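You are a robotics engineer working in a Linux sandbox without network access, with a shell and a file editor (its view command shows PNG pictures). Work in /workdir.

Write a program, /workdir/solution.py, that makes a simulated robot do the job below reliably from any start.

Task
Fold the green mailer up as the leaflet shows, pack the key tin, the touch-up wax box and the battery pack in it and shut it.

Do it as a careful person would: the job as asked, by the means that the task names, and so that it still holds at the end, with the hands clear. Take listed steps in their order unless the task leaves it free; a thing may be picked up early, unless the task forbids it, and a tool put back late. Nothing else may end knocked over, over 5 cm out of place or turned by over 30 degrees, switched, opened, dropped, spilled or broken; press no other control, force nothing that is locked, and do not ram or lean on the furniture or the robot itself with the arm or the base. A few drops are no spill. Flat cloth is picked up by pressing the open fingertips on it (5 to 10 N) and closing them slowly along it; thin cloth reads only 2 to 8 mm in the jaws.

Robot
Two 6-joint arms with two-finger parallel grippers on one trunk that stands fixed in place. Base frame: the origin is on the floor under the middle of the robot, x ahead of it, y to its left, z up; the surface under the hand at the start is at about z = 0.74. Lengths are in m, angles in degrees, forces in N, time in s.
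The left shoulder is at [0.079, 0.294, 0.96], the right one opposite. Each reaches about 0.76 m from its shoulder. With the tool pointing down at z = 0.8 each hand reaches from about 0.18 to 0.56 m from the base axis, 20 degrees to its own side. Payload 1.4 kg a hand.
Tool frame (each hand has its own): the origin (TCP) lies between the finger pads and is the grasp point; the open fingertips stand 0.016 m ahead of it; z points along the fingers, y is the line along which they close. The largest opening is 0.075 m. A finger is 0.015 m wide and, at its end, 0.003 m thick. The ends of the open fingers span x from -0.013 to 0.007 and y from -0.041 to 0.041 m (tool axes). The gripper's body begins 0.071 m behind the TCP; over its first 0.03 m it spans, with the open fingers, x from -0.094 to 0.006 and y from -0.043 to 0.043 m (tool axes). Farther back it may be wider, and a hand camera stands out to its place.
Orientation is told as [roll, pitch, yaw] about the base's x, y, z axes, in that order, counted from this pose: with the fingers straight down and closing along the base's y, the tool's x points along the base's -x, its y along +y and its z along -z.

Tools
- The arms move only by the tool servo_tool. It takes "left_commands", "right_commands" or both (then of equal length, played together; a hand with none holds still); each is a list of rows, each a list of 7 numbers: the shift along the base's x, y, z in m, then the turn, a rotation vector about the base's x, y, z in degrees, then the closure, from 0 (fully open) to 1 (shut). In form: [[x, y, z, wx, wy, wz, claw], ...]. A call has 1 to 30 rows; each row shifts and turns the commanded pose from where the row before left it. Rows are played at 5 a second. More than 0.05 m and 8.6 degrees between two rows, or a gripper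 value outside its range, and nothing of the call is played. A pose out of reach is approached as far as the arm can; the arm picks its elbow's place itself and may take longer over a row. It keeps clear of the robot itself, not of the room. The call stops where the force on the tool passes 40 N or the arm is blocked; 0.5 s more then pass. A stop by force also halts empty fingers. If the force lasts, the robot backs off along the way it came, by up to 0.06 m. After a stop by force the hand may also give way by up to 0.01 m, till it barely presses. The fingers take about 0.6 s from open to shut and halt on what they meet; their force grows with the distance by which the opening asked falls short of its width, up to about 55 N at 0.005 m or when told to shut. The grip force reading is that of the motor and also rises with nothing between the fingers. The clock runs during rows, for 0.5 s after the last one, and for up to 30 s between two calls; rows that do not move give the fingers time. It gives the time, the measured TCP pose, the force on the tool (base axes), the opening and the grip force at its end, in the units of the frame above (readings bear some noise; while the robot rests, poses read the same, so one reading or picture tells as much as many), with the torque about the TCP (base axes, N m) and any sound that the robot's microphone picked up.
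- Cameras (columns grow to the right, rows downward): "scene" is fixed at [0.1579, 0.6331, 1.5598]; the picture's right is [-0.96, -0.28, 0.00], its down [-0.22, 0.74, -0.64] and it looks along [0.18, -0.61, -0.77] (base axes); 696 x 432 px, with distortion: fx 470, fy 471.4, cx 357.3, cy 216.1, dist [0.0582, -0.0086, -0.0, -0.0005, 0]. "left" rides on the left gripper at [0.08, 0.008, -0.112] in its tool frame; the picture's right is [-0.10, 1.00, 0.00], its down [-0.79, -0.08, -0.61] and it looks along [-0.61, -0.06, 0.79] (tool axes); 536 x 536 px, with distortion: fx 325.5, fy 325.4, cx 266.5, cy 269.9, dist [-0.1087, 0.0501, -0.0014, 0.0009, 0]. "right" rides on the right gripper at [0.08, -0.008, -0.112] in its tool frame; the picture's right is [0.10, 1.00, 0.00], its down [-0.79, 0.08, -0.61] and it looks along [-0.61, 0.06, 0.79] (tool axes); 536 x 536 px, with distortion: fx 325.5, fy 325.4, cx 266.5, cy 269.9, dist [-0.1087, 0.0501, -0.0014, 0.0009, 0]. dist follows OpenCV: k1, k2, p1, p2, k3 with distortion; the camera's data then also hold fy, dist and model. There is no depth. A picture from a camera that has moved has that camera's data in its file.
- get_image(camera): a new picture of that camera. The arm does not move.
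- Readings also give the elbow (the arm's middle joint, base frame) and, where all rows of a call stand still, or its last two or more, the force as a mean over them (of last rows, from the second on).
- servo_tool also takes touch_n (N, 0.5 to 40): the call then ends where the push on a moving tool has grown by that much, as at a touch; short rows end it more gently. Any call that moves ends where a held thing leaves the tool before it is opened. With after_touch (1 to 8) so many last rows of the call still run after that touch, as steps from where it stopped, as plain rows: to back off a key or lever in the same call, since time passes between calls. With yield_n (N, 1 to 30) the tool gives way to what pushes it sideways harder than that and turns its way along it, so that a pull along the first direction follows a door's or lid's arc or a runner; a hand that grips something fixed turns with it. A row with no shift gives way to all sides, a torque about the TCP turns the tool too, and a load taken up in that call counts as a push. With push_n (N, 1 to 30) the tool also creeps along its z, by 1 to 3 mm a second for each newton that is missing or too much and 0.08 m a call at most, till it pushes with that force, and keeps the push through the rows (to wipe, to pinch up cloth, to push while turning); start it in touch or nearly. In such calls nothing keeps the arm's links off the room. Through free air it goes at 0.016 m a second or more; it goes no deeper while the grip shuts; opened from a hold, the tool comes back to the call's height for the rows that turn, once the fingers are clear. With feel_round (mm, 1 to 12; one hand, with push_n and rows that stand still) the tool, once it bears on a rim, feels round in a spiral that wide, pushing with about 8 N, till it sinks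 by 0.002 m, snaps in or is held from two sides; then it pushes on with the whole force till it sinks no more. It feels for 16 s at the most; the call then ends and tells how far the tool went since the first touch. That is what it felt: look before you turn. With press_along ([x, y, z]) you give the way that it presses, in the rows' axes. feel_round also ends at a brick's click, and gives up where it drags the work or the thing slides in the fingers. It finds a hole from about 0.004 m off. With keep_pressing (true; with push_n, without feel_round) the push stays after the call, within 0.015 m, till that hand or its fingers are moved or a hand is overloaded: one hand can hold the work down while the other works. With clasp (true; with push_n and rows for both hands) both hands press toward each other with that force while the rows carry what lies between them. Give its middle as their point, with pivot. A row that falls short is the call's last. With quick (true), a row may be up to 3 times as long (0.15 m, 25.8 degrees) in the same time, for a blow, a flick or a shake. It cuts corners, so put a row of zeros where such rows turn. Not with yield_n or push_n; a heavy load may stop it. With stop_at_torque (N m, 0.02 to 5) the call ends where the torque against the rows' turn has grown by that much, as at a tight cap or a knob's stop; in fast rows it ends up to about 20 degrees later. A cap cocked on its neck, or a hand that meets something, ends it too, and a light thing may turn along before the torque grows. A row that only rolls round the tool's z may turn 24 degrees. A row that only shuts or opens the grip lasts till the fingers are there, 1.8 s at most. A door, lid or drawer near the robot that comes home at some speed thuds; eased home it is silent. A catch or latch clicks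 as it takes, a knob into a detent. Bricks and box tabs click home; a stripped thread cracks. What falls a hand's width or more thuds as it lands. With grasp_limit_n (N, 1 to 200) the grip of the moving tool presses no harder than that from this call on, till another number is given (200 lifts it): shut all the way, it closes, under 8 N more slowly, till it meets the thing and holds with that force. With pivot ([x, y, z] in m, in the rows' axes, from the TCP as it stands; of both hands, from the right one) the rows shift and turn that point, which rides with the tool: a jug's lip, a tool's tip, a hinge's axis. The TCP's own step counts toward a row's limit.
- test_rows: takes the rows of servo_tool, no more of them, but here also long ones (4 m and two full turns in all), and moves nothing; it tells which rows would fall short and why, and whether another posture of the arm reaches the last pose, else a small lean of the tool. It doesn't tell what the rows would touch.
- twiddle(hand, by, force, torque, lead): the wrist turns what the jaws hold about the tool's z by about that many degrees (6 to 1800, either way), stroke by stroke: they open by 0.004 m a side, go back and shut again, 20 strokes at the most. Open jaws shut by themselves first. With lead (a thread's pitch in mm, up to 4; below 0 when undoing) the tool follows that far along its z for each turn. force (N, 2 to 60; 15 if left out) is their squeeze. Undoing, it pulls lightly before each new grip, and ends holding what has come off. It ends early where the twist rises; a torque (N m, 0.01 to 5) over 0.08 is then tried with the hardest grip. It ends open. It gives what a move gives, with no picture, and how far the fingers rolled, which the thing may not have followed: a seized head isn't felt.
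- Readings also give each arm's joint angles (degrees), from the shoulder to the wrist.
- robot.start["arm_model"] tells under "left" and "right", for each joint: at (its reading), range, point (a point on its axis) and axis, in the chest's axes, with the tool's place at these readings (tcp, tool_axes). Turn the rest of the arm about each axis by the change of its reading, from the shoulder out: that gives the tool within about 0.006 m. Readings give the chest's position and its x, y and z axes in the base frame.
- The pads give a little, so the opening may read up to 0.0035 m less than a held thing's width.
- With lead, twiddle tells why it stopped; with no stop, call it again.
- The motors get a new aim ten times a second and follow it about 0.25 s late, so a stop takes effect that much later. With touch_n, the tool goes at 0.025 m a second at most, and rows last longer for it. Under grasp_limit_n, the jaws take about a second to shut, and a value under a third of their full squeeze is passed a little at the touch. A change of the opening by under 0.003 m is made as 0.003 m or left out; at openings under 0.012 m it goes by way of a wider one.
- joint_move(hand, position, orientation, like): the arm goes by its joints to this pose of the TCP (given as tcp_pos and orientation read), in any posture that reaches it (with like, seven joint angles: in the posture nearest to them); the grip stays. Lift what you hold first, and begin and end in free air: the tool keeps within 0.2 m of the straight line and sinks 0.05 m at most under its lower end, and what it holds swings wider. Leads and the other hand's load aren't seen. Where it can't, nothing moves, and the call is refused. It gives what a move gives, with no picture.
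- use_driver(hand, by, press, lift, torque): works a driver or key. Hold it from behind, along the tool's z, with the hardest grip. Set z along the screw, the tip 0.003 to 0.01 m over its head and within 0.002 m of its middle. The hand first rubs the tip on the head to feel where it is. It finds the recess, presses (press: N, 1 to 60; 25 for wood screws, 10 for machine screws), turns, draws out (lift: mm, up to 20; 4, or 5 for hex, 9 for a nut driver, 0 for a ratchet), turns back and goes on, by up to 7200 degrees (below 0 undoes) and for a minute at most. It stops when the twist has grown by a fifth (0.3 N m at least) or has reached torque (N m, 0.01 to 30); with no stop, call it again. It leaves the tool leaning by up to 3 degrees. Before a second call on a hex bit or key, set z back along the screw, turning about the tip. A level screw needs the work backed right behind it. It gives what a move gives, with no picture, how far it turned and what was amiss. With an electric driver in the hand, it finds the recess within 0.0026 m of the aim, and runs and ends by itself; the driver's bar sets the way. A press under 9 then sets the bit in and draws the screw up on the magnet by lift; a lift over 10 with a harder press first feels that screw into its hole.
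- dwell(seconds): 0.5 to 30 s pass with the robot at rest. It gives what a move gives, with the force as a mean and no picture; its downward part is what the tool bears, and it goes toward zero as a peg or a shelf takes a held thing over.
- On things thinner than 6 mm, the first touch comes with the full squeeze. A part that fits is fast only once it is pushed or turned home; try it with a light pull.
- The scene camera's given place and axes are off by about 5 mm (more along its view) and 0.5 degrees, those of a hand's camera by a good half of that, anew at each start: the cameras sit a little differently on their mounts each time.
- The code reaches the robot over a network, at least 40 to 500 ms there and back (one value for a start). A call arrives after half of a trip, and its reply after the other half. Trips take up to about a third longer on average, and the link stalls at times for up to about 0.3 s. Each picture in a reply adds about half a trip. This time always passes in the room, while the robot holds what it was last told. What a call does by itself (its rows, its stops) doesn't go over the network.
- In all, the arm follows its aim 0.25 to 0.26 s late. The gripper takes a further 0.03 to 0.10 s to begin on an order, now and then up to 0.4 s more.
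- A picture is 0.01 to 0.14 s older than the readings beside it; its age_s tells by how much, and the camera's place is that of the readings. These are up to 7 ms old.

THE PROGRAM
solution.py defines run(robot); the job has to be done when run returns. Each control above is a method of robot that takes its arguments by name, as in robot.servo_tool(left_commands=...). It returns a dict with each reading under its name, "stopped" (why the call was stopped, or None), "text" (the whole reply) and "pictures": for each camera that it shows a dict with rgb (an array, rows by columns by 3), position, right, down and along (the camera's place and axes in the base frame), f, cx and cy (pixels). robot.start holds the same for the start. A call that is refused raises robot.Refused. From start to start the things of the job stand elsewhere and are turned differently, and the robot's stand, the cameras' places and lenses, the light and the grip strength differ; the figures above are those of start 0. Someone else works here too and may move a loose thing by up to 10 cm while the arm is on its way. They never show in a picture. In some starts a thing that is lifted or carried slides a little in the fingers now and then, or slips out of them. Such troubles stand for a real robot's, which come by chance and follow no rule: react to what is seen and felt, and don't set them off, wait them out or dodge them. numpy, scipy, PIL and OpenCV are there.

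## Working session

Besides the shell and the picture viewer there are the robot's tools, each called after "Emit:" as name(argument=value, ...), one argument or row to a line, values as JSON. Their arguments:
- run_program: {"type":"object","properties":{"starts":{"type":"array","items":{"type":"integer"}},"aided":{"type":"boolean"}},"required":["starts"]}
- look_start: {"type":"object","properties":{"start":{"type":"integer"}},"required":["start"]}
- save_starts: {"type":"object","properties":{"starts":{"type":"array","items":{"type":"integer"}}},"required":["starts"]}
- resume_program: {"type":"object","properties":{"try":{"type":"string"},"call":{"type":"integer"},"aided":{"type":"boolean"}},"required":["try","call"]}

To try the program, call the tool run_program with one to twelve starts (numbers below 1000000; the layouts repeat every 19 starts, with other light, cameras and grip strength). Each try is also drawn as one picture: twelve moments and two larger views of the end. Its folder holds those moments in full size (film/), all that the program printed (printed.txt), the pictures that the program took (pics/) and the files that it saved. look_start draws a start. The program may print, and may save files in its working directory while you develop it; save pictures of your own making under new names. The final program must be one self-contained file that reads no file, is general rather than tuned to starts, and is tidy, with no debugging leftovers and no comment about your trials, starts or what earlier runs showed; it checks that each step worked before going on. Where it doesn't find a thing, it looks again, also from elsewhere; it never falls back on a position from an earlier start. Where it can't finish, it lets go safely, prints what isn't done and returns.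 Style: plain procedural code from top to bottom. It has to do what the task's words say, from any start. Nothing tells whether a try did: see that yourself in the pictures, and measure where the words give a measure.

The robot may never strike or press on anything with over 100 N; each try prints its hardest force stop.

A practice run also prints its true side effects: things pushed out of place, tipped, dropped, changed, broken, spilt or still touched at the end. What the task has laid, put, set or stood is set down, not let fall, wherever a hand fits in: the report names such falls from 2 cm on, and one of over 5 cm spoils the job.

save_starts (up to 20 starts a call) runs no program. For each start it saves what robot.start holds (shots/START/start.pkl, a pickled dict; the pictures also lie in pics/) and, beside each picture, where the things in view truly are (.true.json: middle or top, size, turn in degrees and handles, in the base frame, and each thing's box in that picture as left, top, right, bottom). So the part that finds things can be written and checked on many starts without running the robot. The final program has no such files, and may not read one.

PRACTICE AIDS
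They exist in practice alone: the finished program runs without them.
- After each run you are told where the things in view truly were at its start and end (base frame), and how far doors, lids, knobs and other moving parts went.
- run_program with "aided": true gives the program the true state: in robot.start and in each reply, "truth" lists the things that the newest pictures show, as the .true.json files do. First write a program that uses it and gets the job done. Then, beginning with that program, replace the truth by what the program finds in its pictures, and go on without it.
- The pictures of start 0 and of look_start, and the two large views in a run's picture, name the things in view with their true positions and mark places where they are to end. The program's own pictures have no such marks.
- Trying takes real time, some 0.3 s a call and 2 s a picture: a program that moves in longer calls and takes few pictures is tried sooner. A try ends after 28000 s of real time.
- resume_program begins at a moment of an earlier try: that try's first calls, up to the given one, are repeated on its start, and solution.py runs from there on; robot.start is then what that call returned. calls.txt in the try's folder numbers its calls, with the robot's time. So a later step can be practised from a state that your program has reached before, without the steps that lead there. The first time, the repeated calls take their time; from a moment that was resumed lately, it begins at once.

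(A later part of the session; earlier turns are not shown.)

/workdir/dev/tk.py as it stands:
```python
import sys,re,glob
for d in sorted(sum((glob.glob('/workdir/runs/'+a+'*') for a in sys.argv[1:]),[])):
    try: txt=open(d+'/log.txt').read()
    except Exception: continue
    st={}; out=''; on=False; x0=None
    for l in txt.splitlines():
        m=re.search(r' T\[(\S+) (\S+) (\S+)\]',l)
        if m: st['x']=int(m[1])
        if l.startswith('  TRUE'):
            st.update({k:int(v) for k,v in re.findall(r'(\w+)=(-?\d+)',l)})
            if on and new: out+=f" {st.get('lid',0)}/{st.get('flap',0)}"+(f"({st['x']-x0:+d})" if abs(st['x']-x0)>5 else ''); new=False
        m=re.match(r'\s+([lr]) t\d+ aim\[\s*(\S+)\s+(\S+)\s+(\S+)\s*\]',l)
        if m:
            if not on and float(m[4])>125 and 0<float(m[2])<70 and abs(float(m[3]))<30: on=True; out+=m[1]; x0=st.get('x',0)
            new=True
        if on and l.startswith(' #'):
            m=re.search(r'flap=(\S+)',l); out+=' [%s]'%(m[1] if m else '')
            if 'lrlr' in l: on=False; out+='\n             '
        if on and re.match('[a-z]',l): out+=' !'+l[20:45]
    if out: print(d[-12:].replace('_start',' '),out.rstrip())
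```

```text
truly, parts that move: green mailer right inner wall turns from 90 (shut) to 0 (open) degrees: 0 at the start, 0 to 136.1 on the way, 94.9 at the end; green mailer right wall top turns from 90 (shut) to 0 (open) degrees: 0 at the start, 0 to 86.8 on the way, 84.4 at the end; green mailer right outer wall turns from 90 (shut) to 0 (open) degrees: -0 at the start, -0.2 to 90.7 on the way, 89.6 at the end; green mailer right back ear turns from 90 (shut) to 0 (open) degrees: 0 at the start, -24.7 to 141.1 on the way, 89.5 at the end; green mailer right front ear turns from 90 (shut) to 0 (open) degrees: -0 at the start, -67.4 to 148.4 on the way, 89.5 at the end; green mailer left front ear turns from 90 (shut) to 0 (open) degrees: -0 at the start, -67.4 to 152.3 on the way, 89.5 at the end; green mailer front wall turns from 90 (shut) to 0 (open) degrees: 0 at the start, 0 to 158 on the way, 89.2 at the end; green mailer right lid wing turns from 90 (shut) to 0 (open) degrees: 0 at the start, -0.6 to 172 on the way, 99.8 at the end

start 161: the program ran to its end; ended at 756 s after 505 calls; force stops 1, the hardest at 43 N; side effects: none; picture: runs/085_start161/film.png
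truly, at the start (base frame, m): green mailer middle [0.359, -0.065, 0.741], turned -111.0 degrees; key tin middle [0.607, 0.198, 0.748], turned -10.0 degrees; green mailer inside top [0.362, -0.066, 0.743], turned -111.0 degrees; touch-up wax box middle [0.598, -0.312, 0.748], turned -135.0 degrees; battery pack middle [0.377, -0.333, 0.749], turned -64.0 degrees; green mailer left front ear middle [0.319, 0.08, 0.741], turned to -0.0 degrees (shut 90.0, open 0.0); green mailer left outer wall middle [0.406, 0.056, 0.741], turned to -0.0 degrees (shut 90.0, open 0.0); green mailer left wall top middle [0.418, 0.089, 0.741], turned to 0.0 degrees (shut 90.0, open 0.0); green mailer front wall middle [0.275, -0.032, 0.741], turned to 0.0 degrees (shut 90.0, open 0.0); green mailer left inner wall middle [0.431, 0.121, 0.741], turned to 0.0 degrees (shut 90.0, open 0.0); green mailer left back ear middle [0.486, 0.016, 0.741], turned to 0.0 degrees (shut 90.0, open 0.0); green mailer right outer wall middle [0.312, -0.186, 0.741], turned to -0.0 degrees (shut 90.0, open 0.0); green mailer right wall top middle [0.299, -0.219, 0.741], turned to 0.0 degrees (shut 90.0, open 0.0); green mailer right front ear middle [0.232, -0.146, 0.741], turned to -0.0 degrees (shut 90.0, open 0.0); green mailer right inner wall middle [0.287, -0.251, 0.741], turned to 0.0 degrees (shut 90.0, open 0.0); green mailer back wall middle [0.443, -0.098, 0.741], turned to -0.0 degrees (shut 90.0, open 0.0)
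truly, at the end (base frame, m): green mailer right wall top middle [0.383, -0.096, 0.805], turned to 80.0 degrees (shut 90.0, open 0.0); green mailer left wall top middle [0.387, 0.094, 0.805], turned to 80.3 degrees (shut 90.0, open 0.0); green mailer right lid wing middle [0.384, -0.084, 0.779], turned to 99.2 degrees (shut 90.0, open 0.0); green mailer left front ear middle [0.354, 0.095, 0.772], turned to 89.5 degrees (shut 90.0, open 0.0); green mailer right inner wall middle [0.383, -0.093, 0.775], turned to 99.3 degrees (shut 90.0, open 0.0); green mailer right outer wall middle [0.383, -0.1, 0.773], turned to 89.6 degrees (shut 90.0, open 0.0); green mailer left lid wing middle [0.387, 0.081, 0.779], turned to 102.9 degrees (shut 90.0, open 0.0); green mailer left inner wall middle [0.387, 0.09, 0.775], turned to 98.9 degrees (shut 90.0, open 0.0); green mailer left outer wall middle [0.387, 0.097, 0.773], turned to 89.6 degrees (shut 90.0, open 0.0); green mailer lid middle [0.385, -0.001, 0.802], turned to 91.5 degrees (shut 90.0, open 0.0); green mailer front wall middle [0.325, 0.0, 0.773], turned to 89.3 degrees (shut 90.0, open 0.0); green mailer tuck flap middle [0.329, 0.0, 0.772], turned to 88.1 degrees (shut 90.0, open 0.0); green mailer back wall middle [0.443, -0.002, 0.773], turned to 90.8 degrees (shut 90.0, open 0.0)
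truly, parts that move: green mailer left front ear turns from 90 (shut) to 0 (open) degrees: -0 at the start, -73.6 to 151.6 on the way, 89.5 at the end; green mailer left outer wall turns from 90 (shut) to 0 (open) degrees: -0 at the start, -0.1 to 90.5 on the way, 89.6 at the end; green mailer left wall top turns from 90 (shut) to 0 (open) degrees: 0 at the start, -1.1 to 82.5 on the way, 80.3 at the end; green mailer front wall turns from 90 (shut) to 0 (open) degrees: 0 at the start, 0 to 159.9 on the way, 89.3 at the end; green mailer left inner wall turns from 90 (shut) to 0 (open) degrees: 0 at the start, 0 to 138 on the way, 98.9 at the end; green mailer left back ear turns from 90 (shut) to 0 (open) degrees: 0 at the start, -15.8 to 165.4 on the way, 89.5 at the end; green mailer right outer wall turns from 90 (shut) to 0 (open) degrees: -0 at the start, -0.1 to 90.6 on the way, 89.6 at the end; green mailer right wall top turns from 90 (shut) to 0 (open) degrees: 0 at the start, 0 to 82.9 on the way, 80 at the end

start 159: the program ran to its end; ended at 1004 s after 619 calls; force stops 1, the hardest at 46 N; side effects: none; picture: runs/085_start159/film.png
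truly, at the start (base frame, m): green mailer middle [0.284, -0.075, 0.741], turned -84.0 degrees; key tin middle [0.444, 0.263, 0.748], turned -27.0 degrees; green mailer inside top [0.288, -0.075, 0.743], turned -84.0 degrees; touch-up wax box middle [0.458, -0.329, 0.748], turned -148.0 degrees; battery pack middle [0.281, -0.386, 0.749], turned 176.0 degrees; green mailer left outer wall middle [0.27, 0.054, 0.741], turned to -0.0 degrees (shut 90.0, open 0.0); green mailer left wall top middle [0.267, 0.089, 0.741], turned to 0.0 degrees (shut 90.0, open 0.0); green mailer left front ear middle [0.183, 0.036, 0.741], turned to -0.0 degrees (shut 90.0, open 0.0); green mailer left back ear middle [0.36, 0.055, 0.741], turned to 0.0 degrees (shut 90.0, open 0.0); green mailer right inner wall middle [0.305, -0.273, 0.741], turned to 0.0 degrees (shut 90.0, open 0.0); green mailer right wall top middle [0.301, -0.239, 0.741], turned to 0.0 degrees (shut 90.0, open 0.0); green mailer left inner wall middle [0.263, 0.123, 0.741], turned to 0.0 degrees (shut 90.0, open 0.0); green mailer front wall middle [0.194, -0.085, 0.741], turned to 0.0 degrees (shut 90.0, open 0.0); green mailer back wall middle [0.374, -0.066, 0.741], turned to -0.0 degrees (shut 90.0, open 0.0); green mailer right outer wall middle [0.297, -0.205, 0.741], turned to -0.0 degrees (shut 90.0, open 0.0); green mailer right front ear middle [0.208, -0.205, 0.741], turned to -0.0 degrees (shut 90.0, open 0.0)
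truly, at the end (base frame, m): green mailer right wall top middle [0.368, -0.091, 0.805], turned to 86.1 degrees (shut 90.0, open 0.0); green mailer left wall top middle [0.369, 0.099, 0.805], turned to 79.5 degrees (shut 90.0, open 0.0); green mailer right lid wing middle [0.369, -0.079, 0.779], turned to 99.4 degrees (shut 90.0, open 0.0); green mailer left lid wing middle [0.37, 0.086, 0.779], turned to 103.1 degrees (shut 90.0, open 0.0); green mailer right outer wall middle [0.368, -0.095, 0.773], turned to 89.6 degrees (shut 90.0, open 0.0); green mailer right inner wall middle [0.368, -0.088, 0.774], turned to 93.2 degrees (shut 90.0, open 0.0); green mailer left inner wall middle [0.369, 0.095, 0.775], turned to 99.7 degrees (shut 90.0, open 0.0); green mailer left outer wall middle [0.37, 0.102, 0.773], turned to 89.6 degrees (shut 90.0, open 0.0); green mailer lid middle [0.37, 0.004, 0.802], turned to 91.5 degrees (shut 90.0, open 0.0); green mailer front wall middle [0.309, 0.004, 0.773], turned to 89.2 degrees (shut 90.0, open 0.0); green mailer tuck flap middle [0.313, 0.004, 0.772], turned to 88.1 degrees (shut 90.0, open 0.0); green mailer back wall middle [0.427, 0.003, 0.773], turned to 90.8 degrees (shut 90.0, open 0.0); leaflet middle [0.71, -0.03, 0.873], turned -89.0 degrees
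truly, parts that move: green mailer left outer wall turns from 90 (shut) to 0 (open) degrees: -0 at the start, -2 to 90.6 on the way, 89.6 at the end; green mailer left wall top turns from 90 (shut) to 0 (open) degrees: 0 at the start, -1.2 to 81.5 on the way, 79.5 at the end; green mailer left front ear turns from 90 (shut) to 0 (open) degrees: -0 at the start, -74.5 to 166.2 on the way, 89.5 at the end; green mailer left back ear turns from 90 (shut) to 0 (open) degrees: 0 at the start, -18.4 to 163.1 on the way, 89.5 at the end; green mailer right inner wall turns from 90 (shut) to 0 (open) degrees: 0 at the start, 0 to 136.6 on the way, 93.2 at the end; green mailer right wall top turns from 90 (shut) to 0 (open) degrees: 0 at the start, -0.8 to 88.8 on the way, 86.1 at the end; green mailer left inner wall turns from 90 (shut) to 0 (open) degrees: 0 at the start, 0 to 136.9 on the way, 99.7 at the end; green mailer front wall turns from 90 (shut) to 0 (open) degrees: 0 at the start, 0 to 160.2 on the way, 89.2 at the end

start 165: the program ran to its end; ended at 911 s after 608 calls; force stops 1, the hardest at 45 N; side effects: none; picture: runs/085_start165/film.png
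truly, at the start (base frame, m): green mailer middle [0.474, 0.061, 0.741], turned -125.0 degrees; key tin middle [0.701, 0.202, 0.748], turned -72.0 degrees; green mailer inside top [0.477, 0.059, 0.743], turned -125.0 degrees; touch-up wax box middle [0.633, -0.235, 0.748], turned 163.0 degrees; battery pack middle [0.516, -0.231, 0.749], turned 73.0 degrees; green mailer front wall middle [0.4, 0.113, 0.741], turned to 0.0 degrees (shut 90.0, open 0.0); green mailer right front ear middle [0.331, 0.013, 0.741], turned to -0.0 degrees (shut 90.0, open 0.0); green mailer left front ear middle [0.471, 0.211, 0.741], turned to -0.0 degrees (shut 90.0, open 0.0); green mailer right outer wall middle [0.399, -0.045, 0.741], turned to -0.0 degrees (shut 90.0, open 0.0); green mailer right wall top middle [0.379, -0.074, 0.741], turned to 0.0 degrees (shut 90.0, open 0.0); green mailer right inner wall middle [0.359, -0.102, 0.741], turned to 0.0 degrees (shut 90.0, open 0.0); green mailer left outer wall middle [0.549, 0.167, 0.741], turned to -0.0 degrees (shut 90.0, open 0.0); green mailer back wall middle [0.548, 0.009, 0.741], turned to -0.0 degrees (shut 90.0, open 0.0); green mailer right back ear middle [0.477, -0.09, 0.741], turned to 0.0 degrees (shut 90.0, open 0.0); green mailer left wall top middle [0.569, 0.196, 0.741], turned to 0.0 degrees (shut 90.0, open 0.0); green mailer left inner wall middle [0.589, 0.224, 0.741], turned to 0.0 degrees (shut 90.0, open 0.0)
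truly, at the end (base frame, m): green mailer middle [0.4, -0.006, 0.741], turned -92.0 degrees; green mailer right wall top middle [0.397, -0.102, 0.804], turned to 91.9 degrees (shut 90.0, open 0.0); green mailer left wall top middle [0.403, 0.089, 0.805], turned to 82.7 degrees (shut 90.0, open 0.0); green mailer right front ear middle [0.364, -0.101, 0.772], turned to 89.5 degrees (shut 90.0, open 0.0); green mailer right lid wing middle [0.398, -0.089, 0.779], turned to 99.7 degrees (shut 90.0, open 0.0); green mailer right outer wall middle [0.397, -0.105, 0.773], turned to 89.6 degrees (shut 90.0, open 0.0); green mailer left lid wing middle [0.403, 0.075, 0.779], turned to 102.9 degrees (shut 90.0, open 0.0); green mailer right inner wall middle [0.397, -0.098, 0.773], turned to 87.4 degrees (shut 90.0, open 0.0); green mailer left inner wall middle [0.402, 0.085, 0.774], turned to 96.6 degrees (shut 90.0, open 0.0); green mailer left outer wall middle [0.403, 0.092, 0.773], turned to 89.6 degrees (shut 90.0, open 0.0); green mailer lid middle [0.401, -0.006, 0.802], turned to 91.4 degrees (shut 90.0, open 0.0); green mailer front wall middle [0.341, -0.005, 0.773], turned to 89.3 degrees (shut 90.0, open 0.0); green mailer tuck flap middle [0.344, -0.005, 0.772], turned to 88.1 degrees (shut 90.0, open 0.0); green mailer back wall middle [0.458, -0.008, 0.773], turned to 90.8 degrees (shut 90.0, open 0.0)
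truly, parts that move: green mailer front wall turns from 90 (shut) to 0 (open) degrees: 0 at the start, 0 to 152.6 on the way, 89.3 at the end; green mailer right front ear turns from 90 (shut) to 0 (open) degrees: -0 at the start, -48.3 to 146.8 on the way, 89.5 at the end; green mailer left front ear turns from 90 (shut) to 0 (open) degrees: -0 at the start, -48.3 to 168.8 on the way, 89.5 at the end; green mailer right outer wall turns from 90 (shut) to 0 (open) degrees: -0 at the start, -0.4 to 90.6 on the way, 89.6 at the end; green mailer right wall top turns from 90 (shut) to 0 (open) degrees: 0 at the start, -0.1 to 94.9 on the way, 91.9 at the end; green mailer right inner wall turns from 90 (shut) to 0 (open) degrees: 0 at the start, 0 to 134.8 on the way, 87.4 at the end; green mailer left outer wall turns from 90 (shut) to 0 (open) degrees: -0 at the start, -4.5 to 90.6 on the way, 89.6 at the end; green mailer back wall turns from 90 (shut) to 0 (open) degrees: -0 at the start, -0.4 to 148.2 on the way, 90.8 at the end

start 138: the program ran to its end; ended at 830 s after 565 calls; force stops 3, the hardest at 40 N; side effects: none; picture: runs/085_start138/film.png
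truly, at the start (base frame, m): green mailer middle [0.338, -0.061, 0.741], turned -76.0 degrees; key tin middle [0.561, 0.175, 0.748], turned -81.0 degrees; green mailer inside top [0.342, -0.06, 0.743], turned -76.0 degrees; touch-up wax box middle [0.254, -0.253, 0.748], turned 150.0 degrees; battery pack middle [0.581, -0.269, 0.749], turned -49.0 degrees; green mailer left outer wall middle [0.306, 0.065, 0.741], turned to -0.0 degrees (shut 90.0, open 0.0); green mailer left wall top middle [0.297, 0.099, 0.741], turned to 0.0 degrees (shut 90.0, open 0.0); green mailer left back ear middle [0.394, 0.079, 0.741], turned to 0.0 degrees (shut 90.0, open 0.0); green mailer left inner wall middle [0.289, 0.132, 0.741], turned to 0.0 degrees (shut 90.0, open 0.0); green mailer left front ear middle [0.221, 0.035, 0.741], turned to -0.0 degrees (shut 90.0, open 0.0); green mailer back wall middle [0.426, -0.038, 0.741], turned to -0.0 degrees (shut 90.0, open 0.0); green mailer left lid wing middle [0.485, 0.091, 0.741], turned to 0.0 degrees (shut 90.0, open 0.0); green mailer front wall middle [0.25, -0.083, 0.741], turned to 0.0 degrees (shut 90.0, open 0.0); green mailer right front ear middle [0.281, -0.2, 0.741], turned to -0.0 degrees (shut 90.0, open 0.0); green mailer right wall top middle [0.378, -0.221, 0.741], turned to 0.0 degrees (shut 90.0, open 0.0); green mailer right outer wall middle [0.37, -0.187, 0.741], turned to -0.0 degrees (shut 90.0, open 0.0)
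truly, at the end (base frame, m): green mailer middle [0.388, 0.02, 0.741], turned -92.0 degrees; green mailer right wall top middle [0.386, -0.076, 0.805], turned to 85.5 degrees (shut 90.0, open 0.0); green mailer left wall top middle [0.391, 0.115, 0.805], turned to 83.5 degrees (shut 90.0, open 0.0); green mailer right front ear middle [0.352, -0.074, 0.772], turned to 89.5 degrees (shut 90.0, open 0.0); green mailer right lid wing middle [0.387, -0.064, 0.779], turned to 99.3 degrees (shut 90.0, open 0.0); green mailer left front ear middle [0.358, 0.116, 0.772], turned to 89.5 degrees (shut 90.0, open 0.0); green mailer left lid wing middle [0.392, 0.101, 0.779], turned to 102.9 degrees (shut 90.0, open 0.0); green mailer right outer wall middle [0.385, -0.079, 0.773], turned to 89.6 degrees (shut 90.0, open 0.0); green mailer right inner wall middle [0.386, -0.072, 0.774], turned to 93.8 degrees (shut 90.0, open 0.0); green mailer left inner wall middle [0.391, 0.111, 0.774], turned to 95.8 degrees (shut 90.0, open 0.0); green mailer left outer wall middle [0.391, 0.118, 0.773], turned to 89.6 degrees (shut 90.0, open 0.0); green mailer lid middle [0.389, 0.02, 0.802], turned to 91.5 degrees (shut 90.0, open 0.0); green mailer front wall middle [0.329, 0.021, 0.773], turned to 89.3 degrees (shut 90.0, open 0.0); green mailer tuck flap middle [0.332, 0.021, 0.772], turned to 88.1 degrees (shut 90.0, open 0.0); green mailer back wall middle [0.447, 0.018, 0.773], turned to 90.8 degrees (shut 90.0, open 0.0)
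truly, parts that move: green mailer left outer wall turns from 90 (shut) to 0 (open) degrees: -0 at the start, -0.1 to 90.5 on the way, 89.6 at the end; green mailer left wall top turns from 90 (shut) to 0 (open) degrees: 0 at the start, -0.7 to 84.8 on the way, 83.5 at the end; green mailer left back ear turns from 90 (shut) to 0 (open) degrees: 0 at the start, -14.6 to 163.3 on the way, 89.5 at the end; green mailer left inner wall turns from 90 (shut) to 0 (open) degrees: 0 at the start, 0 to 136.3 on the way, 95.8 at the end; green mailer left front ear turns from 90 (shut) to 0 (open) degrees: -0 at the start, -73.1 to 165.8 on the way, 89.5 at the end; green mailer back wall turns from 90 (shut) to 0 (open) degrees: -0 at the start, -0.6 to 143 on the way, 90.8 at the end; green mailer left lid wing turns from 90 (shut) to 0 (open) degrees: 0 at the start, 0 to 172 on the way, 102.9 at the end; green mailer front wall turns from 90 (shut) to 0 (open) degrees: 0 at the start, 0 to 159.8 on the way, 89.3 at the end

start 213: the program ran to its end; ended at 839 s after 565 calls; force stops 5, the hardest at 46 N; side effects: none; picture: runs/085_start213/film.png
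truly, at the start (base frame, m): green mailer middle [0.251, -0.054, 0.741], turned -76.0 degrees; key tin middle [0.389, 0.256, 0.748], turned -6.0 degrees; green mailer inside top [0.255, -0.053, 0.743], turned -76.0 degrees; touch-up wax box middle [0.561, -0.239, 0.748], turned -22.0 degrees; battery pack middle [0.558, -0.108, 0.749], turned 126.0 degrees; green mailer left back ear middle [0.308, 0.085, 0.741], turned to 0.0 degrees (shut 90.0, open 0.0); green mailer left lid wing middle [0.399, 0.097, 0.741], turned to 0.0 degrees (shut 90.0, open 0.0); green mailer left outer wall middle [0.219, 0.072, 0.741], turned to -0.0 degrees (shut 90.0, open 0.0); green mailer left wall top middle [0.211, 0.106, 0.741], turned to 0.0 degrees (shut 90.0, open 0.0); green mailer right outer wall middle [0.283, -0.18, 0.741], turned to -0.0 degrees (shut 90.0, open 0.0); green mailer back wall middle [0.339, -0.032, 0.741], turned to -0.0 degrees (shut 90.0, open 0.0); green mailer left inner wall middle [0.202, 0.139, 0.741], turned to 0.0 degrees (shut 90.0, open 0.0); green mailer right back ear middle [0.367, -0.15, 0.741], turned to 0.0 degrees (shut 90.0, open 0.0); green mailer right wall top middle [0.291, -0.214, 0.741], turned to 0.0 degrees (shut 90.0, open 0.0); green mailer lid middle [0.425, -0.011, 0.741], turned to -0.0 degrees (shut 90.0, open 0.0); green mailer right inner wall middle [0.3, -0.247, 0.741], turned to 0.0 degrees (shut 90.0, open 0.0)
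truly, at the end (base frame, m): green mailer middle [0.392, -0.005, 0.741], turned -91.0 degrees; green mailer right wall top middle [0.391, -0.1, 0.805], turned to 87.0 degrees (shut 90.0, open 0.0); green mailer left wall top middle [0.393, 0.091, 0.805], turned to 84.2 degrees (shut 90.0, open 0.0); green mailer right front ear middle [0.357, -0.099, 0.772], turned to 89.5 degrees (shut 90.0, open 0.0); green mailer right lid wing middle [0.392, -0.087, 0.779], turned to 100.1 degrees (shut 90.0, open 0.0); green mailer right outer wall middle [0.391, -0.103, 0.773], turned to 89.6 degrees (shut 90.0, open 0.0); green mailer right inner wall middle [0.391, -0.096, 0.774], turned to 92.4 degrees (shut 90.0, open 0.0); green mailer left front ear middle [0.36, 0.091, 0.772], turned to 89.5 degrees (shut 90.0, open 0.0); green mailer left lid wing middle [0.394, 0.077, 0.779], turned to 103.1 degrees (shut 90.0, open 0.0); green mailer left outer wall middle [0.393, 0.094, 0.773], turned to 89.6 degrees (shut 90.0, open 0.0); green mailer left inner wall middle [0.393, 0.087, 0.774], turned to 95.1 degrees (shut 90.0, open 0.0); green mailer lid middle [0.392, -0.005, 0.802], turned to 91.5 degrees (shut 90.0, open 0.0); green mailer front wall middle [0.332, -0.004, 0.773], turned to 89.3 degrees (shut 90.0, open 0.0); green mailer tuck flap middle [0.336, -0.004, 0.772], turned to 88.1 degrees (shut 90.0, open 0.0); green mailer back wall middle [0.45, -0.005, 0.773], turned to 90.8 degrees (shut 90.0, open 0.0); leaflet middle [0.724, 0.01, 0.873], turned -90.0 degrees
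truly, parts that move: green mailer left back ear turns from 90 (shut) to 0 (open) degrees: 0 at the start, -23.8 to 165.1 on the way, 89.5 at the end; green mailer left lid wing turns from 90 (shut) to 0 (open) degrees: 0 at the start, 0 to 172 on the way, 103.1 at the end; green mailer left outer wall turns from 90 (shut) to 0 (open) degrees: -0 at the start, -0.2 to 90.6 on the way, 89.6 at the end; green mailer left wall top turns from 90 (shut) to 0 (open) degrees: 0 at the start, -1.1 to 85.2 on the way, 84.2 at the end; green mailer right outer wall turns from 90 (shut) to 0 (open) degrees: -0 at the start, -0.1 to 90.5 on the way, 89.6 at the end; green mailer back wall turns from 90 (shut) to 0 (open) degrees: -0 at the start, -1 to 146.3 on the way, 90.8 at the end; green mailer left inner wall turns from 90 (shut) to 0 (open) degrees: 0 at the start, 0 to 134.8 on the way, 95.1 at the end; green mailer right back ear turns from 90 (shut) to 0 (open) degrees: 0 at the start, -23.8 to 139.1 on the way, 89.5 at the end

start 222: the program ran to its end; ended at 826 s after 521 calls; force stops 0; side effects: none; picture: runs/085_start222/film.png
truly, at the start (base frame, m): green mailer middle [0.474, 0.061, 0.741], turned -125.0 degrees; key tin middle [0.701, 0.202, 0.748], turned -72.0 degrees; green mailer inside top [0.477, 0.058, 0.743], turned -125.0 degrees; touch-up wax box middle [0.633, -0.235, 0.748], turned 163.0 degrees; battery pack middle [0.516, -0.231, 0.749], turned 73.0 degrees; green mailer front wall middle [0.4, 0.113, 0.741], turned to 0.0 degrees (shut 90.0, open 0.0); green mailer right front ear middle [0.331, 0.013, 0.741], turned to -0.0 degrees (shut 90.0, open 0.0); green mailer left front ear middle [0.471, 0.211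, 0.741], turned to -0.0 degrees (shut 90.0, open 0.0); green mailer right outer wall middle [0.399, -0.046, 0.741], turned to -0.0 degrees (shut 90.0, open 0.0); green mailer right wall top middle [0.379, -0.074, 0.741], turned to 0.0 degrees (shut 90.0, open 0.0); green mailer left outer wall middle [0.549, 0.167, 0.741], turned to -0.0 degrees (shut 90.0, open 0.0); green mailer right inner wall middle [0.359, -0.102, 0.741], turned to 0.0 degrees (shut 90.0, open 0.0); green mailer left wall top middle [0.569, 0.195, 0.741], turned to 0.0 degrees (shut 90.0, open 0.0); green mailer back wall middle [0.548, 0.008, 0.741], turned to -0.0 degrees (shut 90.0, open 0.0); green mailer right back ear middle [0.477, -0.09, 0.741], turned to 0.0 degrees (shut 90.0, open 0.0); green mailer left inner wall middle [0.589, 0.223, 0.741], turned to 0.0 degrees (shut 90.0, open 0.0)
truly, at the end (base frame, m): green mailer middle [0.401, -0.01, 0.741], turned -90.0 degrees; green mailer left wall top middle [0.4, 0.085, 0.805], turned to 79.1 degrees (shut 90.0, open 0.0); green mailer right wall top middle [0.401, -0.105, 0.805], turned to 81.5 degrees (shut 90.0, open 0.0); green mailer left lid wing middle [0.401, 0.072, 0.779], turned to 102.8 degrees (shut 90.0, open 0.0); green mailer right front ear middle [0.368, -0.105, 0.772], turned to 89.5 degrees (shut 90.0, open 0.0); green mailer right lid wing middle [0.402, -0.093, 0.779], turned to 99.6 degrees (shut 90.0, open 0.0); green mailer left inner wall middle [0.4, 0.081, 0.775], turned to 100.1 degrees (shut 90.0, open 0.0); green mailer left outer wall middle [0.4, 0.089, 0.773], turned to 89.7 degrees (shut 90.0, open 0.0); green mailer right inner wall middle [0.401, -0.101, 0.775], turned to 97.7 degrees (shut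 90.0, open 0.0); green mailer right outer wall middle [0.401, -0.108, 0.773], turned to 89.6 degrees (shut 90.0, open 0.0); green mailer lid middle [0.401, -0.01, 0.802], turned to 91.5 degrees (shut 90.0, open 0.0); green mailer front wall middle [0.341, -0.01, 0.773], turned to 89.3 degrees (shut 90.0, open 0.0); green mailer tuck flap middle [0.344, -0.01, 0.772], turned to 88.1 degrees (shut 90.0, open 0.0); green mailer back wall middle [0.459, -0.01, 0.773], turned to 90.8 degrees (shut 90.0, open 0.0)
truly, parts that move: green mailer front wall turns from 90 (shut) to 0 (open) degrees: 0 at the start, 0 to 158.6 on the way, 89.3 at the end; green mailer right front ear turns from 90 (shut) to 0 (open) degrees: -0 at the start, -69.3 to 149.7 on the way, 89.5 at the end; green mailer left front ear turns from 90 (shut) to 0 (open) degrees: -0 at the start, -69.3 to 154.4 on the way, 89.5 at the end; green mailer right outer wall turns from 90 (shut) to 0 (open) degrees: -0 at the start, -0.1 to 90.5 on the way, 89.6 at the end; green mailer right wall top turns from 90 (shut) to 0 (open) degrees: 0 at the start, -0.1 to 84 on the way, 81.5 at the end; green mailer left outer wall turns from 90 (shut) to 0 (open) degrees: -0 at the start, -0.2 to 90.6 on the way, 89.7 at the end; green mailer right inner wall turns from 90 (shut) to 0 (open) degrees: 0 at the start, 0 to 129.2 on the way, 97.7 at the end; green mailer left wall top turns from 90 (shut) to 0 (open) degrees: 0 at the start, -0.2 to 81.2 on the way, 79.1 at the end

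start 156: the program ran to its end; ended at 797 s after 498 calls; force stops 0; side effects: none; picture: runs/085_start156/film.png
truly, at the start (base frame, m): green mailer middle [0.251, -0.054, 0.741], turned -76.0 degrees; key tin middle [0.389, 0.256, 0.748], turned -6.0 degrees; green mailer inside top [0.255, -0.053, 0.743], turned -76.0 degrees; touch-up wax box middle [0.561, -0.239, 0.748], turned -22.0 degrees; battery pack middle [0.558, -0.108, 0.749], turned 126.0 degrees; green mailer left back ear middle [0.308, 0.085, 0.741], turned to 0.0 degrees (shut 90.0, open 0.0); green mailer left lid wing middle [0.399, 0.097, 0.741], turned to 0.0 degrees (shut 90.0, open 0.0); green mailer right inner wall middle [0.3, -0.247, 0.741], turned to 0.0 degrees (shut 90.0, open 0.0); green mailer right wall top middle [0.291, -0.214, 0.741], turned to 0.0 degrees (shut 90.0, open 0.0); green mailer right back ear middle [0.367, -0.15, 0.741], turned to 0.0 degrees (shut 90.0, open 0.0); green mailer left outer wall middle [0.219, 0.072, 0.741], turned to -0.0 degrees (shut 90.0, open 0.0); green mailer left wall top middle [0.211, 0.106, 0.741], turned to 0.0 degrees (shut 90.0, open 0.0); green mailer right outer wall middle [0.283, -0.18, 0.741], turned to -0.0 degrees (shut 90.0, open 0.0); green mailer left inner wall middle [0.202, 0.139, 0.741], turned to 0.0 degrees (shut 90.0, open 0.0); green mailer back wall middle [0.339, -0.032, 0.741], turned to -0.0 degrees (shut 90.0, open 0.0); green mailer right lid wing middle [0.453, -0.117, 0.741], turned to 0.0 degrees (shut 90.0, open 0.0)
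truly, at the end (base frame, m): green mailer middle [0.38, 0.01, 0.741], turned -94.0 degrees; green mailer right wall top middle [0.373, -0.085, 0.805], turned to 82.9 degrees (shut 90.0, open 0.0); green mailer left wall top middle [0.387, 0.105, 0.805], turned to 81.9 degrees (shut 90.0, open 0.0); green mailer right lid wing middle [0.375, -0.073, 0.779], turned to 100.1 degrees (shut 90.0, open 0.0); green mailer left front ear middle [0.354, 0.107, 0.772], turned to 89.5 degrees (shut 90.0, open 0.0); green mailer left lid wing middle [0.387, 0.091, 0.779], turned to 103.2 degrees (shut 90.0, open 0.0); green mailer right front ear middle [0.34, -0.083, 0.772], turned to 89.5 degrees (shut 90.0, open 0.0); green mailer right inner wall middle [0.374, -0.081, 0.774], turned to 96.4 degrees (shut 90.0, open 0.0); green mailer right outer wall middle [0.373, -0.088, 0.773], turned to 89.6 degrees (shut 90.0, open 0.0); green mailer left inner wall middle [0.387, 0.101, 0.774], turned to 97.3 degrees (shut 90.0, open 0.0); green mailer left outer wall middle [0.387, 0.108, 0.773], turned to 89.6 degrees (shut 90.0, open 0.0); green mailer lid middle [0.381, 0.01, 0.802], turned to 91.5 degrees (shut 90.0, open 0.0); green mailer front wall middle [0.321, 0.014, 0.773], turned to 89.3 degrees (shut 90.0, open 0.0); green mailer tuck flap middle [0.324, 0.014, 0.772], turned to 88.1 degrees (shut 90.0, open 0.0); green mailer back wall middle [0.438, 0.006, 0.773], turned to 90.8 degrees (shut 90.0, open 0.0); leaflet middle [0.724, 0.01, 0.873], turned -90.0 degrees
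truly, parts that move: green mailer left back ear turns from 90 (shut) to 0 (open) degrees: 0 at the start, -27 to 163.6 on the way, 89.5 at the end; green mailer left lid wing turns from 90 (shut) to 0 (open) degrees: 0 at the start, 0 to 172 on the way, 103.2 at the end; green mailer right inner wall turns from 90 (shut) to 0 (open) degrees: 0 at the start, -0.1 to 132.8 on the way, 96.4 at the end; green mailer right wall top turns from 90 (shut) to 0 (open) degrees: 0 at the start, 0 to 85.6 on the way, 82.9 at the end; green mailer right back ear turns from 90 (shut) to 0 (open) degrees: 0 at the start, -27 to 139.8 on the way, 89.5 at the end; green mailer left outer wall turns from 90 (shut) to 0 (open) degrees: -0 at the start, -0.4 to 90.5 on the way, 89.6 at the end; green mailer left wall top turns from 90 (shut) to 0 (open) degrees: 0 at the start, -1 to 82.8 on the way, 81.9 at the end; green mailer right outer wall turns from 90 (shut) to 0 (open) degrees: -0 at the start, -0.1 to 90.5 on the way, 89.6 at the end
```

```bash
cd /workdir; cp -r src old/src_085; for d in runs/085_*; do echo "$d: $(grep -E '^[a-zA-Z]' $d/log.txt | tr '\n' '|' | cut -c1-300)"; grep -E '^ !!' $d/log.txt | grep -v click | cut -c1-150; done; python3 dev/tk.py 085; python3 dev/fb.py 085; python3 dev/lk.py 085
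```

```text
runs/085_start138: The mailer is folded, packed and shut.|
 !! 273.1 stopped in row 30 (right hand): the force on the tool passed its limit {}
 !! 479.3 stopped in row 1 (right hand): the force on the tool passed its limit  {}
runs/085_start142: The mailer is folded, packed and shut.|
runs/085_start156: The mailer is folded, packed and shut.|
runs/085_start159: raising the back wall: the mailer is not where it was|raising the back wall: the mailer is not where it was|The mailer is folded, packed and shut.|
 !! 445.9 stopped in row 30 (right hand): the force on the tool passed its limit {}
runs/085_start161: The mailer is folded, packed and shut.|
 !! 219.3 stopped in row 30 (right hand): the force on the tool passed its limit {}
runs/085_start165: raising the back wall: the mailer is not where it was|The mailer is folded, packed and shut.|
 !! 468.1 stopped in row 2 (right hand): the force on the tool passed its limit  {}
runs/085_start213: making room for the blank: the key tin is not held|making room for the blank: the battery pack is not held|The mailer is folded, packed and shut.|
 !! 48.8 stopped in row 3 (left hand): the held thing left the tool; the comman {}
 !! 78.9 stopped in row 3 (right hand): the held thing left the tool; the comma {}
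 !! 83.5 None {'right hand out of reach, approached as far as the arm can': 'row 8 (row 8: joint 4 at its end (1 is at the shoulder); short by 0.01 m 
 !! 276.7 stopped in row 2 (right hand): the force on the tool passed its limit  {}
 !! 469.8 stopped in row 2 (right hand): the force on the tool passed its limit  {}
 !! 472.2 stopped in row 9 (right hand): the force on the tool passed its limit  {}
 !! 478.9 stopped in row 12 (right hand): the force on the tool passed its limit {}
 !! 487.1 stopped in row 2 (right hand): the force on the tool passed its limit  {}
runs/085_start218: The mailer is folded, packed and shut.|
 !! 215.7 stopped in row 30 (right hand): the force on the tool passed its limit {}
 !! 423.9 stopped in row 2 (right hand): the force on the tool passed its limit  {}
runs/085_start222: The mailer is folded, packed and shut.|
runs/085_start223: The mailer is folded, packed and shut.|
085 138 r 5/64 7/77 9/89 11/101 11/113 15/115 [116] 27/115 36/115 46/115 56/115 68/109 82/97 88/92 91/88 [86/88]
085 142 r 6/64 8/78 10/92 10/105 10/115 15/115 [116] 29/115 39/115 48/115 61/115 70/113 80/98 88/92 92/88 [82/88]
085 156 r 6/66 6/78 10/93 10/103 10/115 13/115(-7) [115] 27/115(-7) 39/115(-7) 51/115(-7) 61/115(-7) 69/113 81/97 87/93 91/88 [85]
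085 159 r 6/64 9/76 12/90 12/102 12/115 14/115 [116] 26/115 36/115 46/115 56/115 64/115 78/100 86/94(-6) 91/88(-6) [89]
085 161 r 6/65 8/77 8/93 11/102 11/115 15/115 [116] 28/115 38/115 47/115 57/115 70/104 82/97 88/92 91/88 [90/88]
085 165 r 6/65 9/76 11/91 11/103 11/115 14/115 [115] 26/115 36/115 47/115 57/115 70/103(+6) 82/97(+6) 88/92(+6) 91/88(+6) [90/88]
085 213 r 7/64 9/78 11/92 11/102 11/115 15/115 [117/115] 28/115 37/115 46/115 56/115 70/103(+6) 82/97(+6) 88/92(+6) 92/88(+8) [91]
085 218 l 6/62 8/75 10/90 12/98 12/115 14/115 [117/115] 26/115 36/115 45/115 59/107 69/103 81/97 86/93 91/88 [86/88]
085 222 r 5/64 5/78 8/93 10/102 10/115 17/115 [117/115] 30/115 40/115 50/115 58/115 71/103(+8) 82/96(+8) 88/92(+6) 91/88(+6) [90/88]
085 223 r 6/63 8/75 10/89 10/102 10/115 11/115(-6) [116] 32/115 42/115 51/115 61/115 70/115 83/96 89/90 91/88 [85/88]
085 138 338,13,2 | 363,13,-1 362,18,-9 356,17,-6 356,15,-15 350,5,-16 !!F 347,5,-17 b143 | B 392,8,3 | F 403,13,-3
085 142 360,10,-7 | 364,10,0 352,16,-5 347,10,-9 343,10,-18 334,-3,-18 334,-3,-18 b148 | B 387,5,4 | F 396,8,-1
085 156 305,0,5 | 335,18,-7 345,15,-13 339,16,-13 343,13,-17 335,0,-19 335,0,-19 b149 | B 388,-3,3 | F 396,0,-2
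085 159 302,3,2 | 332,17,-6 !l: the mailer i 336,17,-6 !l: the mailer i 354,12,-1 356,10,-1 365,12,-9 322,12,-9 b8 !!F | B 382,-7,3 | F 392,-4,-3
085 161 355,6,-8 | 349,20,-4 348,22,-9 342,23,-9 349,21,-15 340,8,-15 !!F 337,8,-15 b143 | B 385,3,3 | F 396,7,-3
085 165 430,42,-8 | 413,34,0 424,27,0 410,16,-7 407,13,-17 !l: the mailer i 415,1,2 415,1,2 b148 | B 421,9,3 | F 432,14,-4
085 213 302,-1,4 | 363,-1,-1 367,2,-4 362,2,-4 362,-5,-15 351,-22,-15 !!F 348,-22,-15 b146 | B 389,-7,2 | F 400,-3,-4
085 218 358,7,-6 | 358,14,-2 354,16,-7 348,15,-9 348,15,-16 337,0,-18 !!F 335,0,-18 b142 | B 392,-1,4 | F 404,4,-3
085 222 431,40,-9 | 407,38,-1 405,43,-10 398,44,-6 409,40,-11 403,37,-12 403,37,-13 b147 | B 425,33,2 | F 433,36,-3
085 223 408,72,3 | 386,55,3 398,58,-4 394,57,1 402,54,-4 394,36,-7 394,36,-7 b147 | B 404,41,4 | F 413,45,0
085_138 r dx  2 dy  3 dyaw  0 |54 18N:59 26N:59 29N:59(-42,95,70) 32N:60 34N:60 |60 25N:69 31N:69 38N:69 |69 25N:69 29N:69 34N:69 X |69 CLICK X
085_138 l dx  0 dy  0 dyaw  0 |56 21N:64 CLICK 26N:80(-41,95,70) 27N:80
085_142 r dx  1 dy  0 dyaw  0 |55 13N:61 25N:72 CLICK 25N:82
085_142 l dx  0 dy  0 dyaw  0 |49 13N:58 23N:62 28N:72(-43,95,64) CLICK 25N:80
085_156 r dx  2 dy  2 dyaw  0 |54 12N:59 22N:64 24N:67(-43,95,65) 26N:73 CLICK 28N:80
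085_156 l dx  0 dy  0 dyaw  0 |55 20N:61 28N:74 CLICK 28N:80
085_159 r dx  1 dy  5 dyaw -2 |54 10N:59 16N:64 23N:75(-43,94,67) 23N:79 CLICK 28N:80
085_159 l dx  0 dy  0 dyaw  0 |48 11N:58 20N:62 24N:72(-43,96,68) 23N:75 25N:77 CLICK |81
085_161 r dx  4 dy  0 dyaw  0 |54 14N:60 23N:65 25N:70(-42,97,65) 30N:73 36N:76 |79 CLICK 30N:79
085_161 l dx  0 dy  0 dyaw  0 |49 11N:57 19N:61 26N:72(-45,97,67) 25N:76 CLICK 23N:80
085_165 r dx  3 dy  0 dyaw  0 |52 10N:58 22N:63 26N:67(-42,95,65) 30N:69 34N:69 |70 28N:70 36N:70 X CLICK |87
085_165 l dx  0 dy  0 dyaw  0 |52 10N:52 16N:59 19N:68(-44,95,68) 24N:80 25N:80 |80 19N:80 24N:80 26N:80 |80 20N:82 21N:82 23N:82 |82 23N:82 25N:84 29N:84
085_213 r dx  4 dy -2 dyaw  0 |56 17N:62 28N:62 34N:62(-45,96,65) 38N:62 X X |66 X |73 X CLICK |86
085_213 l dx  0 dy  0 dyaw  0 |48 14N:58 22N:72 CLICK 26N:81
085_218 r dx  1 dy  0 dyaw  0 |42 10N:52 23N:60 27N:62(-45,95,64) 29N:64 35N:66 |69 27N:69 34N:69 X CLICK |81
085_218 l dx  0 dy  0 dyaw  0 |51 13N:58 13N:61 19N:63(-46,96,68) 24N:72 25N:77 CLICK |81
085_222 r dx  3 dy  0 dyaw  0 |55 10N:60 25N:67 26N:70(-44,97,65) 33N:72 36N:76 |80 CLICK 30N:80
085_222 l dx  0 dy -1 dyaw  0 |48 11N:58 20N:61 26N:74(-42,95,66) 25N:78 23N:79 CLICK |81
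085_223 r dx  2 dy  0 dyaw  0 |55 15N:61 23N:65 26N:72(-43,97,66) 28N:76 30N:78 CLICK |81
085_223 l dx  0 dy  0 dyaw  0 |54 9N:58 24N:60 26N:60(-46,96,66) 30N:60 36N:60 |62 26N:69 24N:79 26N:80 |80 24N:80 25N:80 29N:82 |82 23N:84 23N:84 34N:86
```

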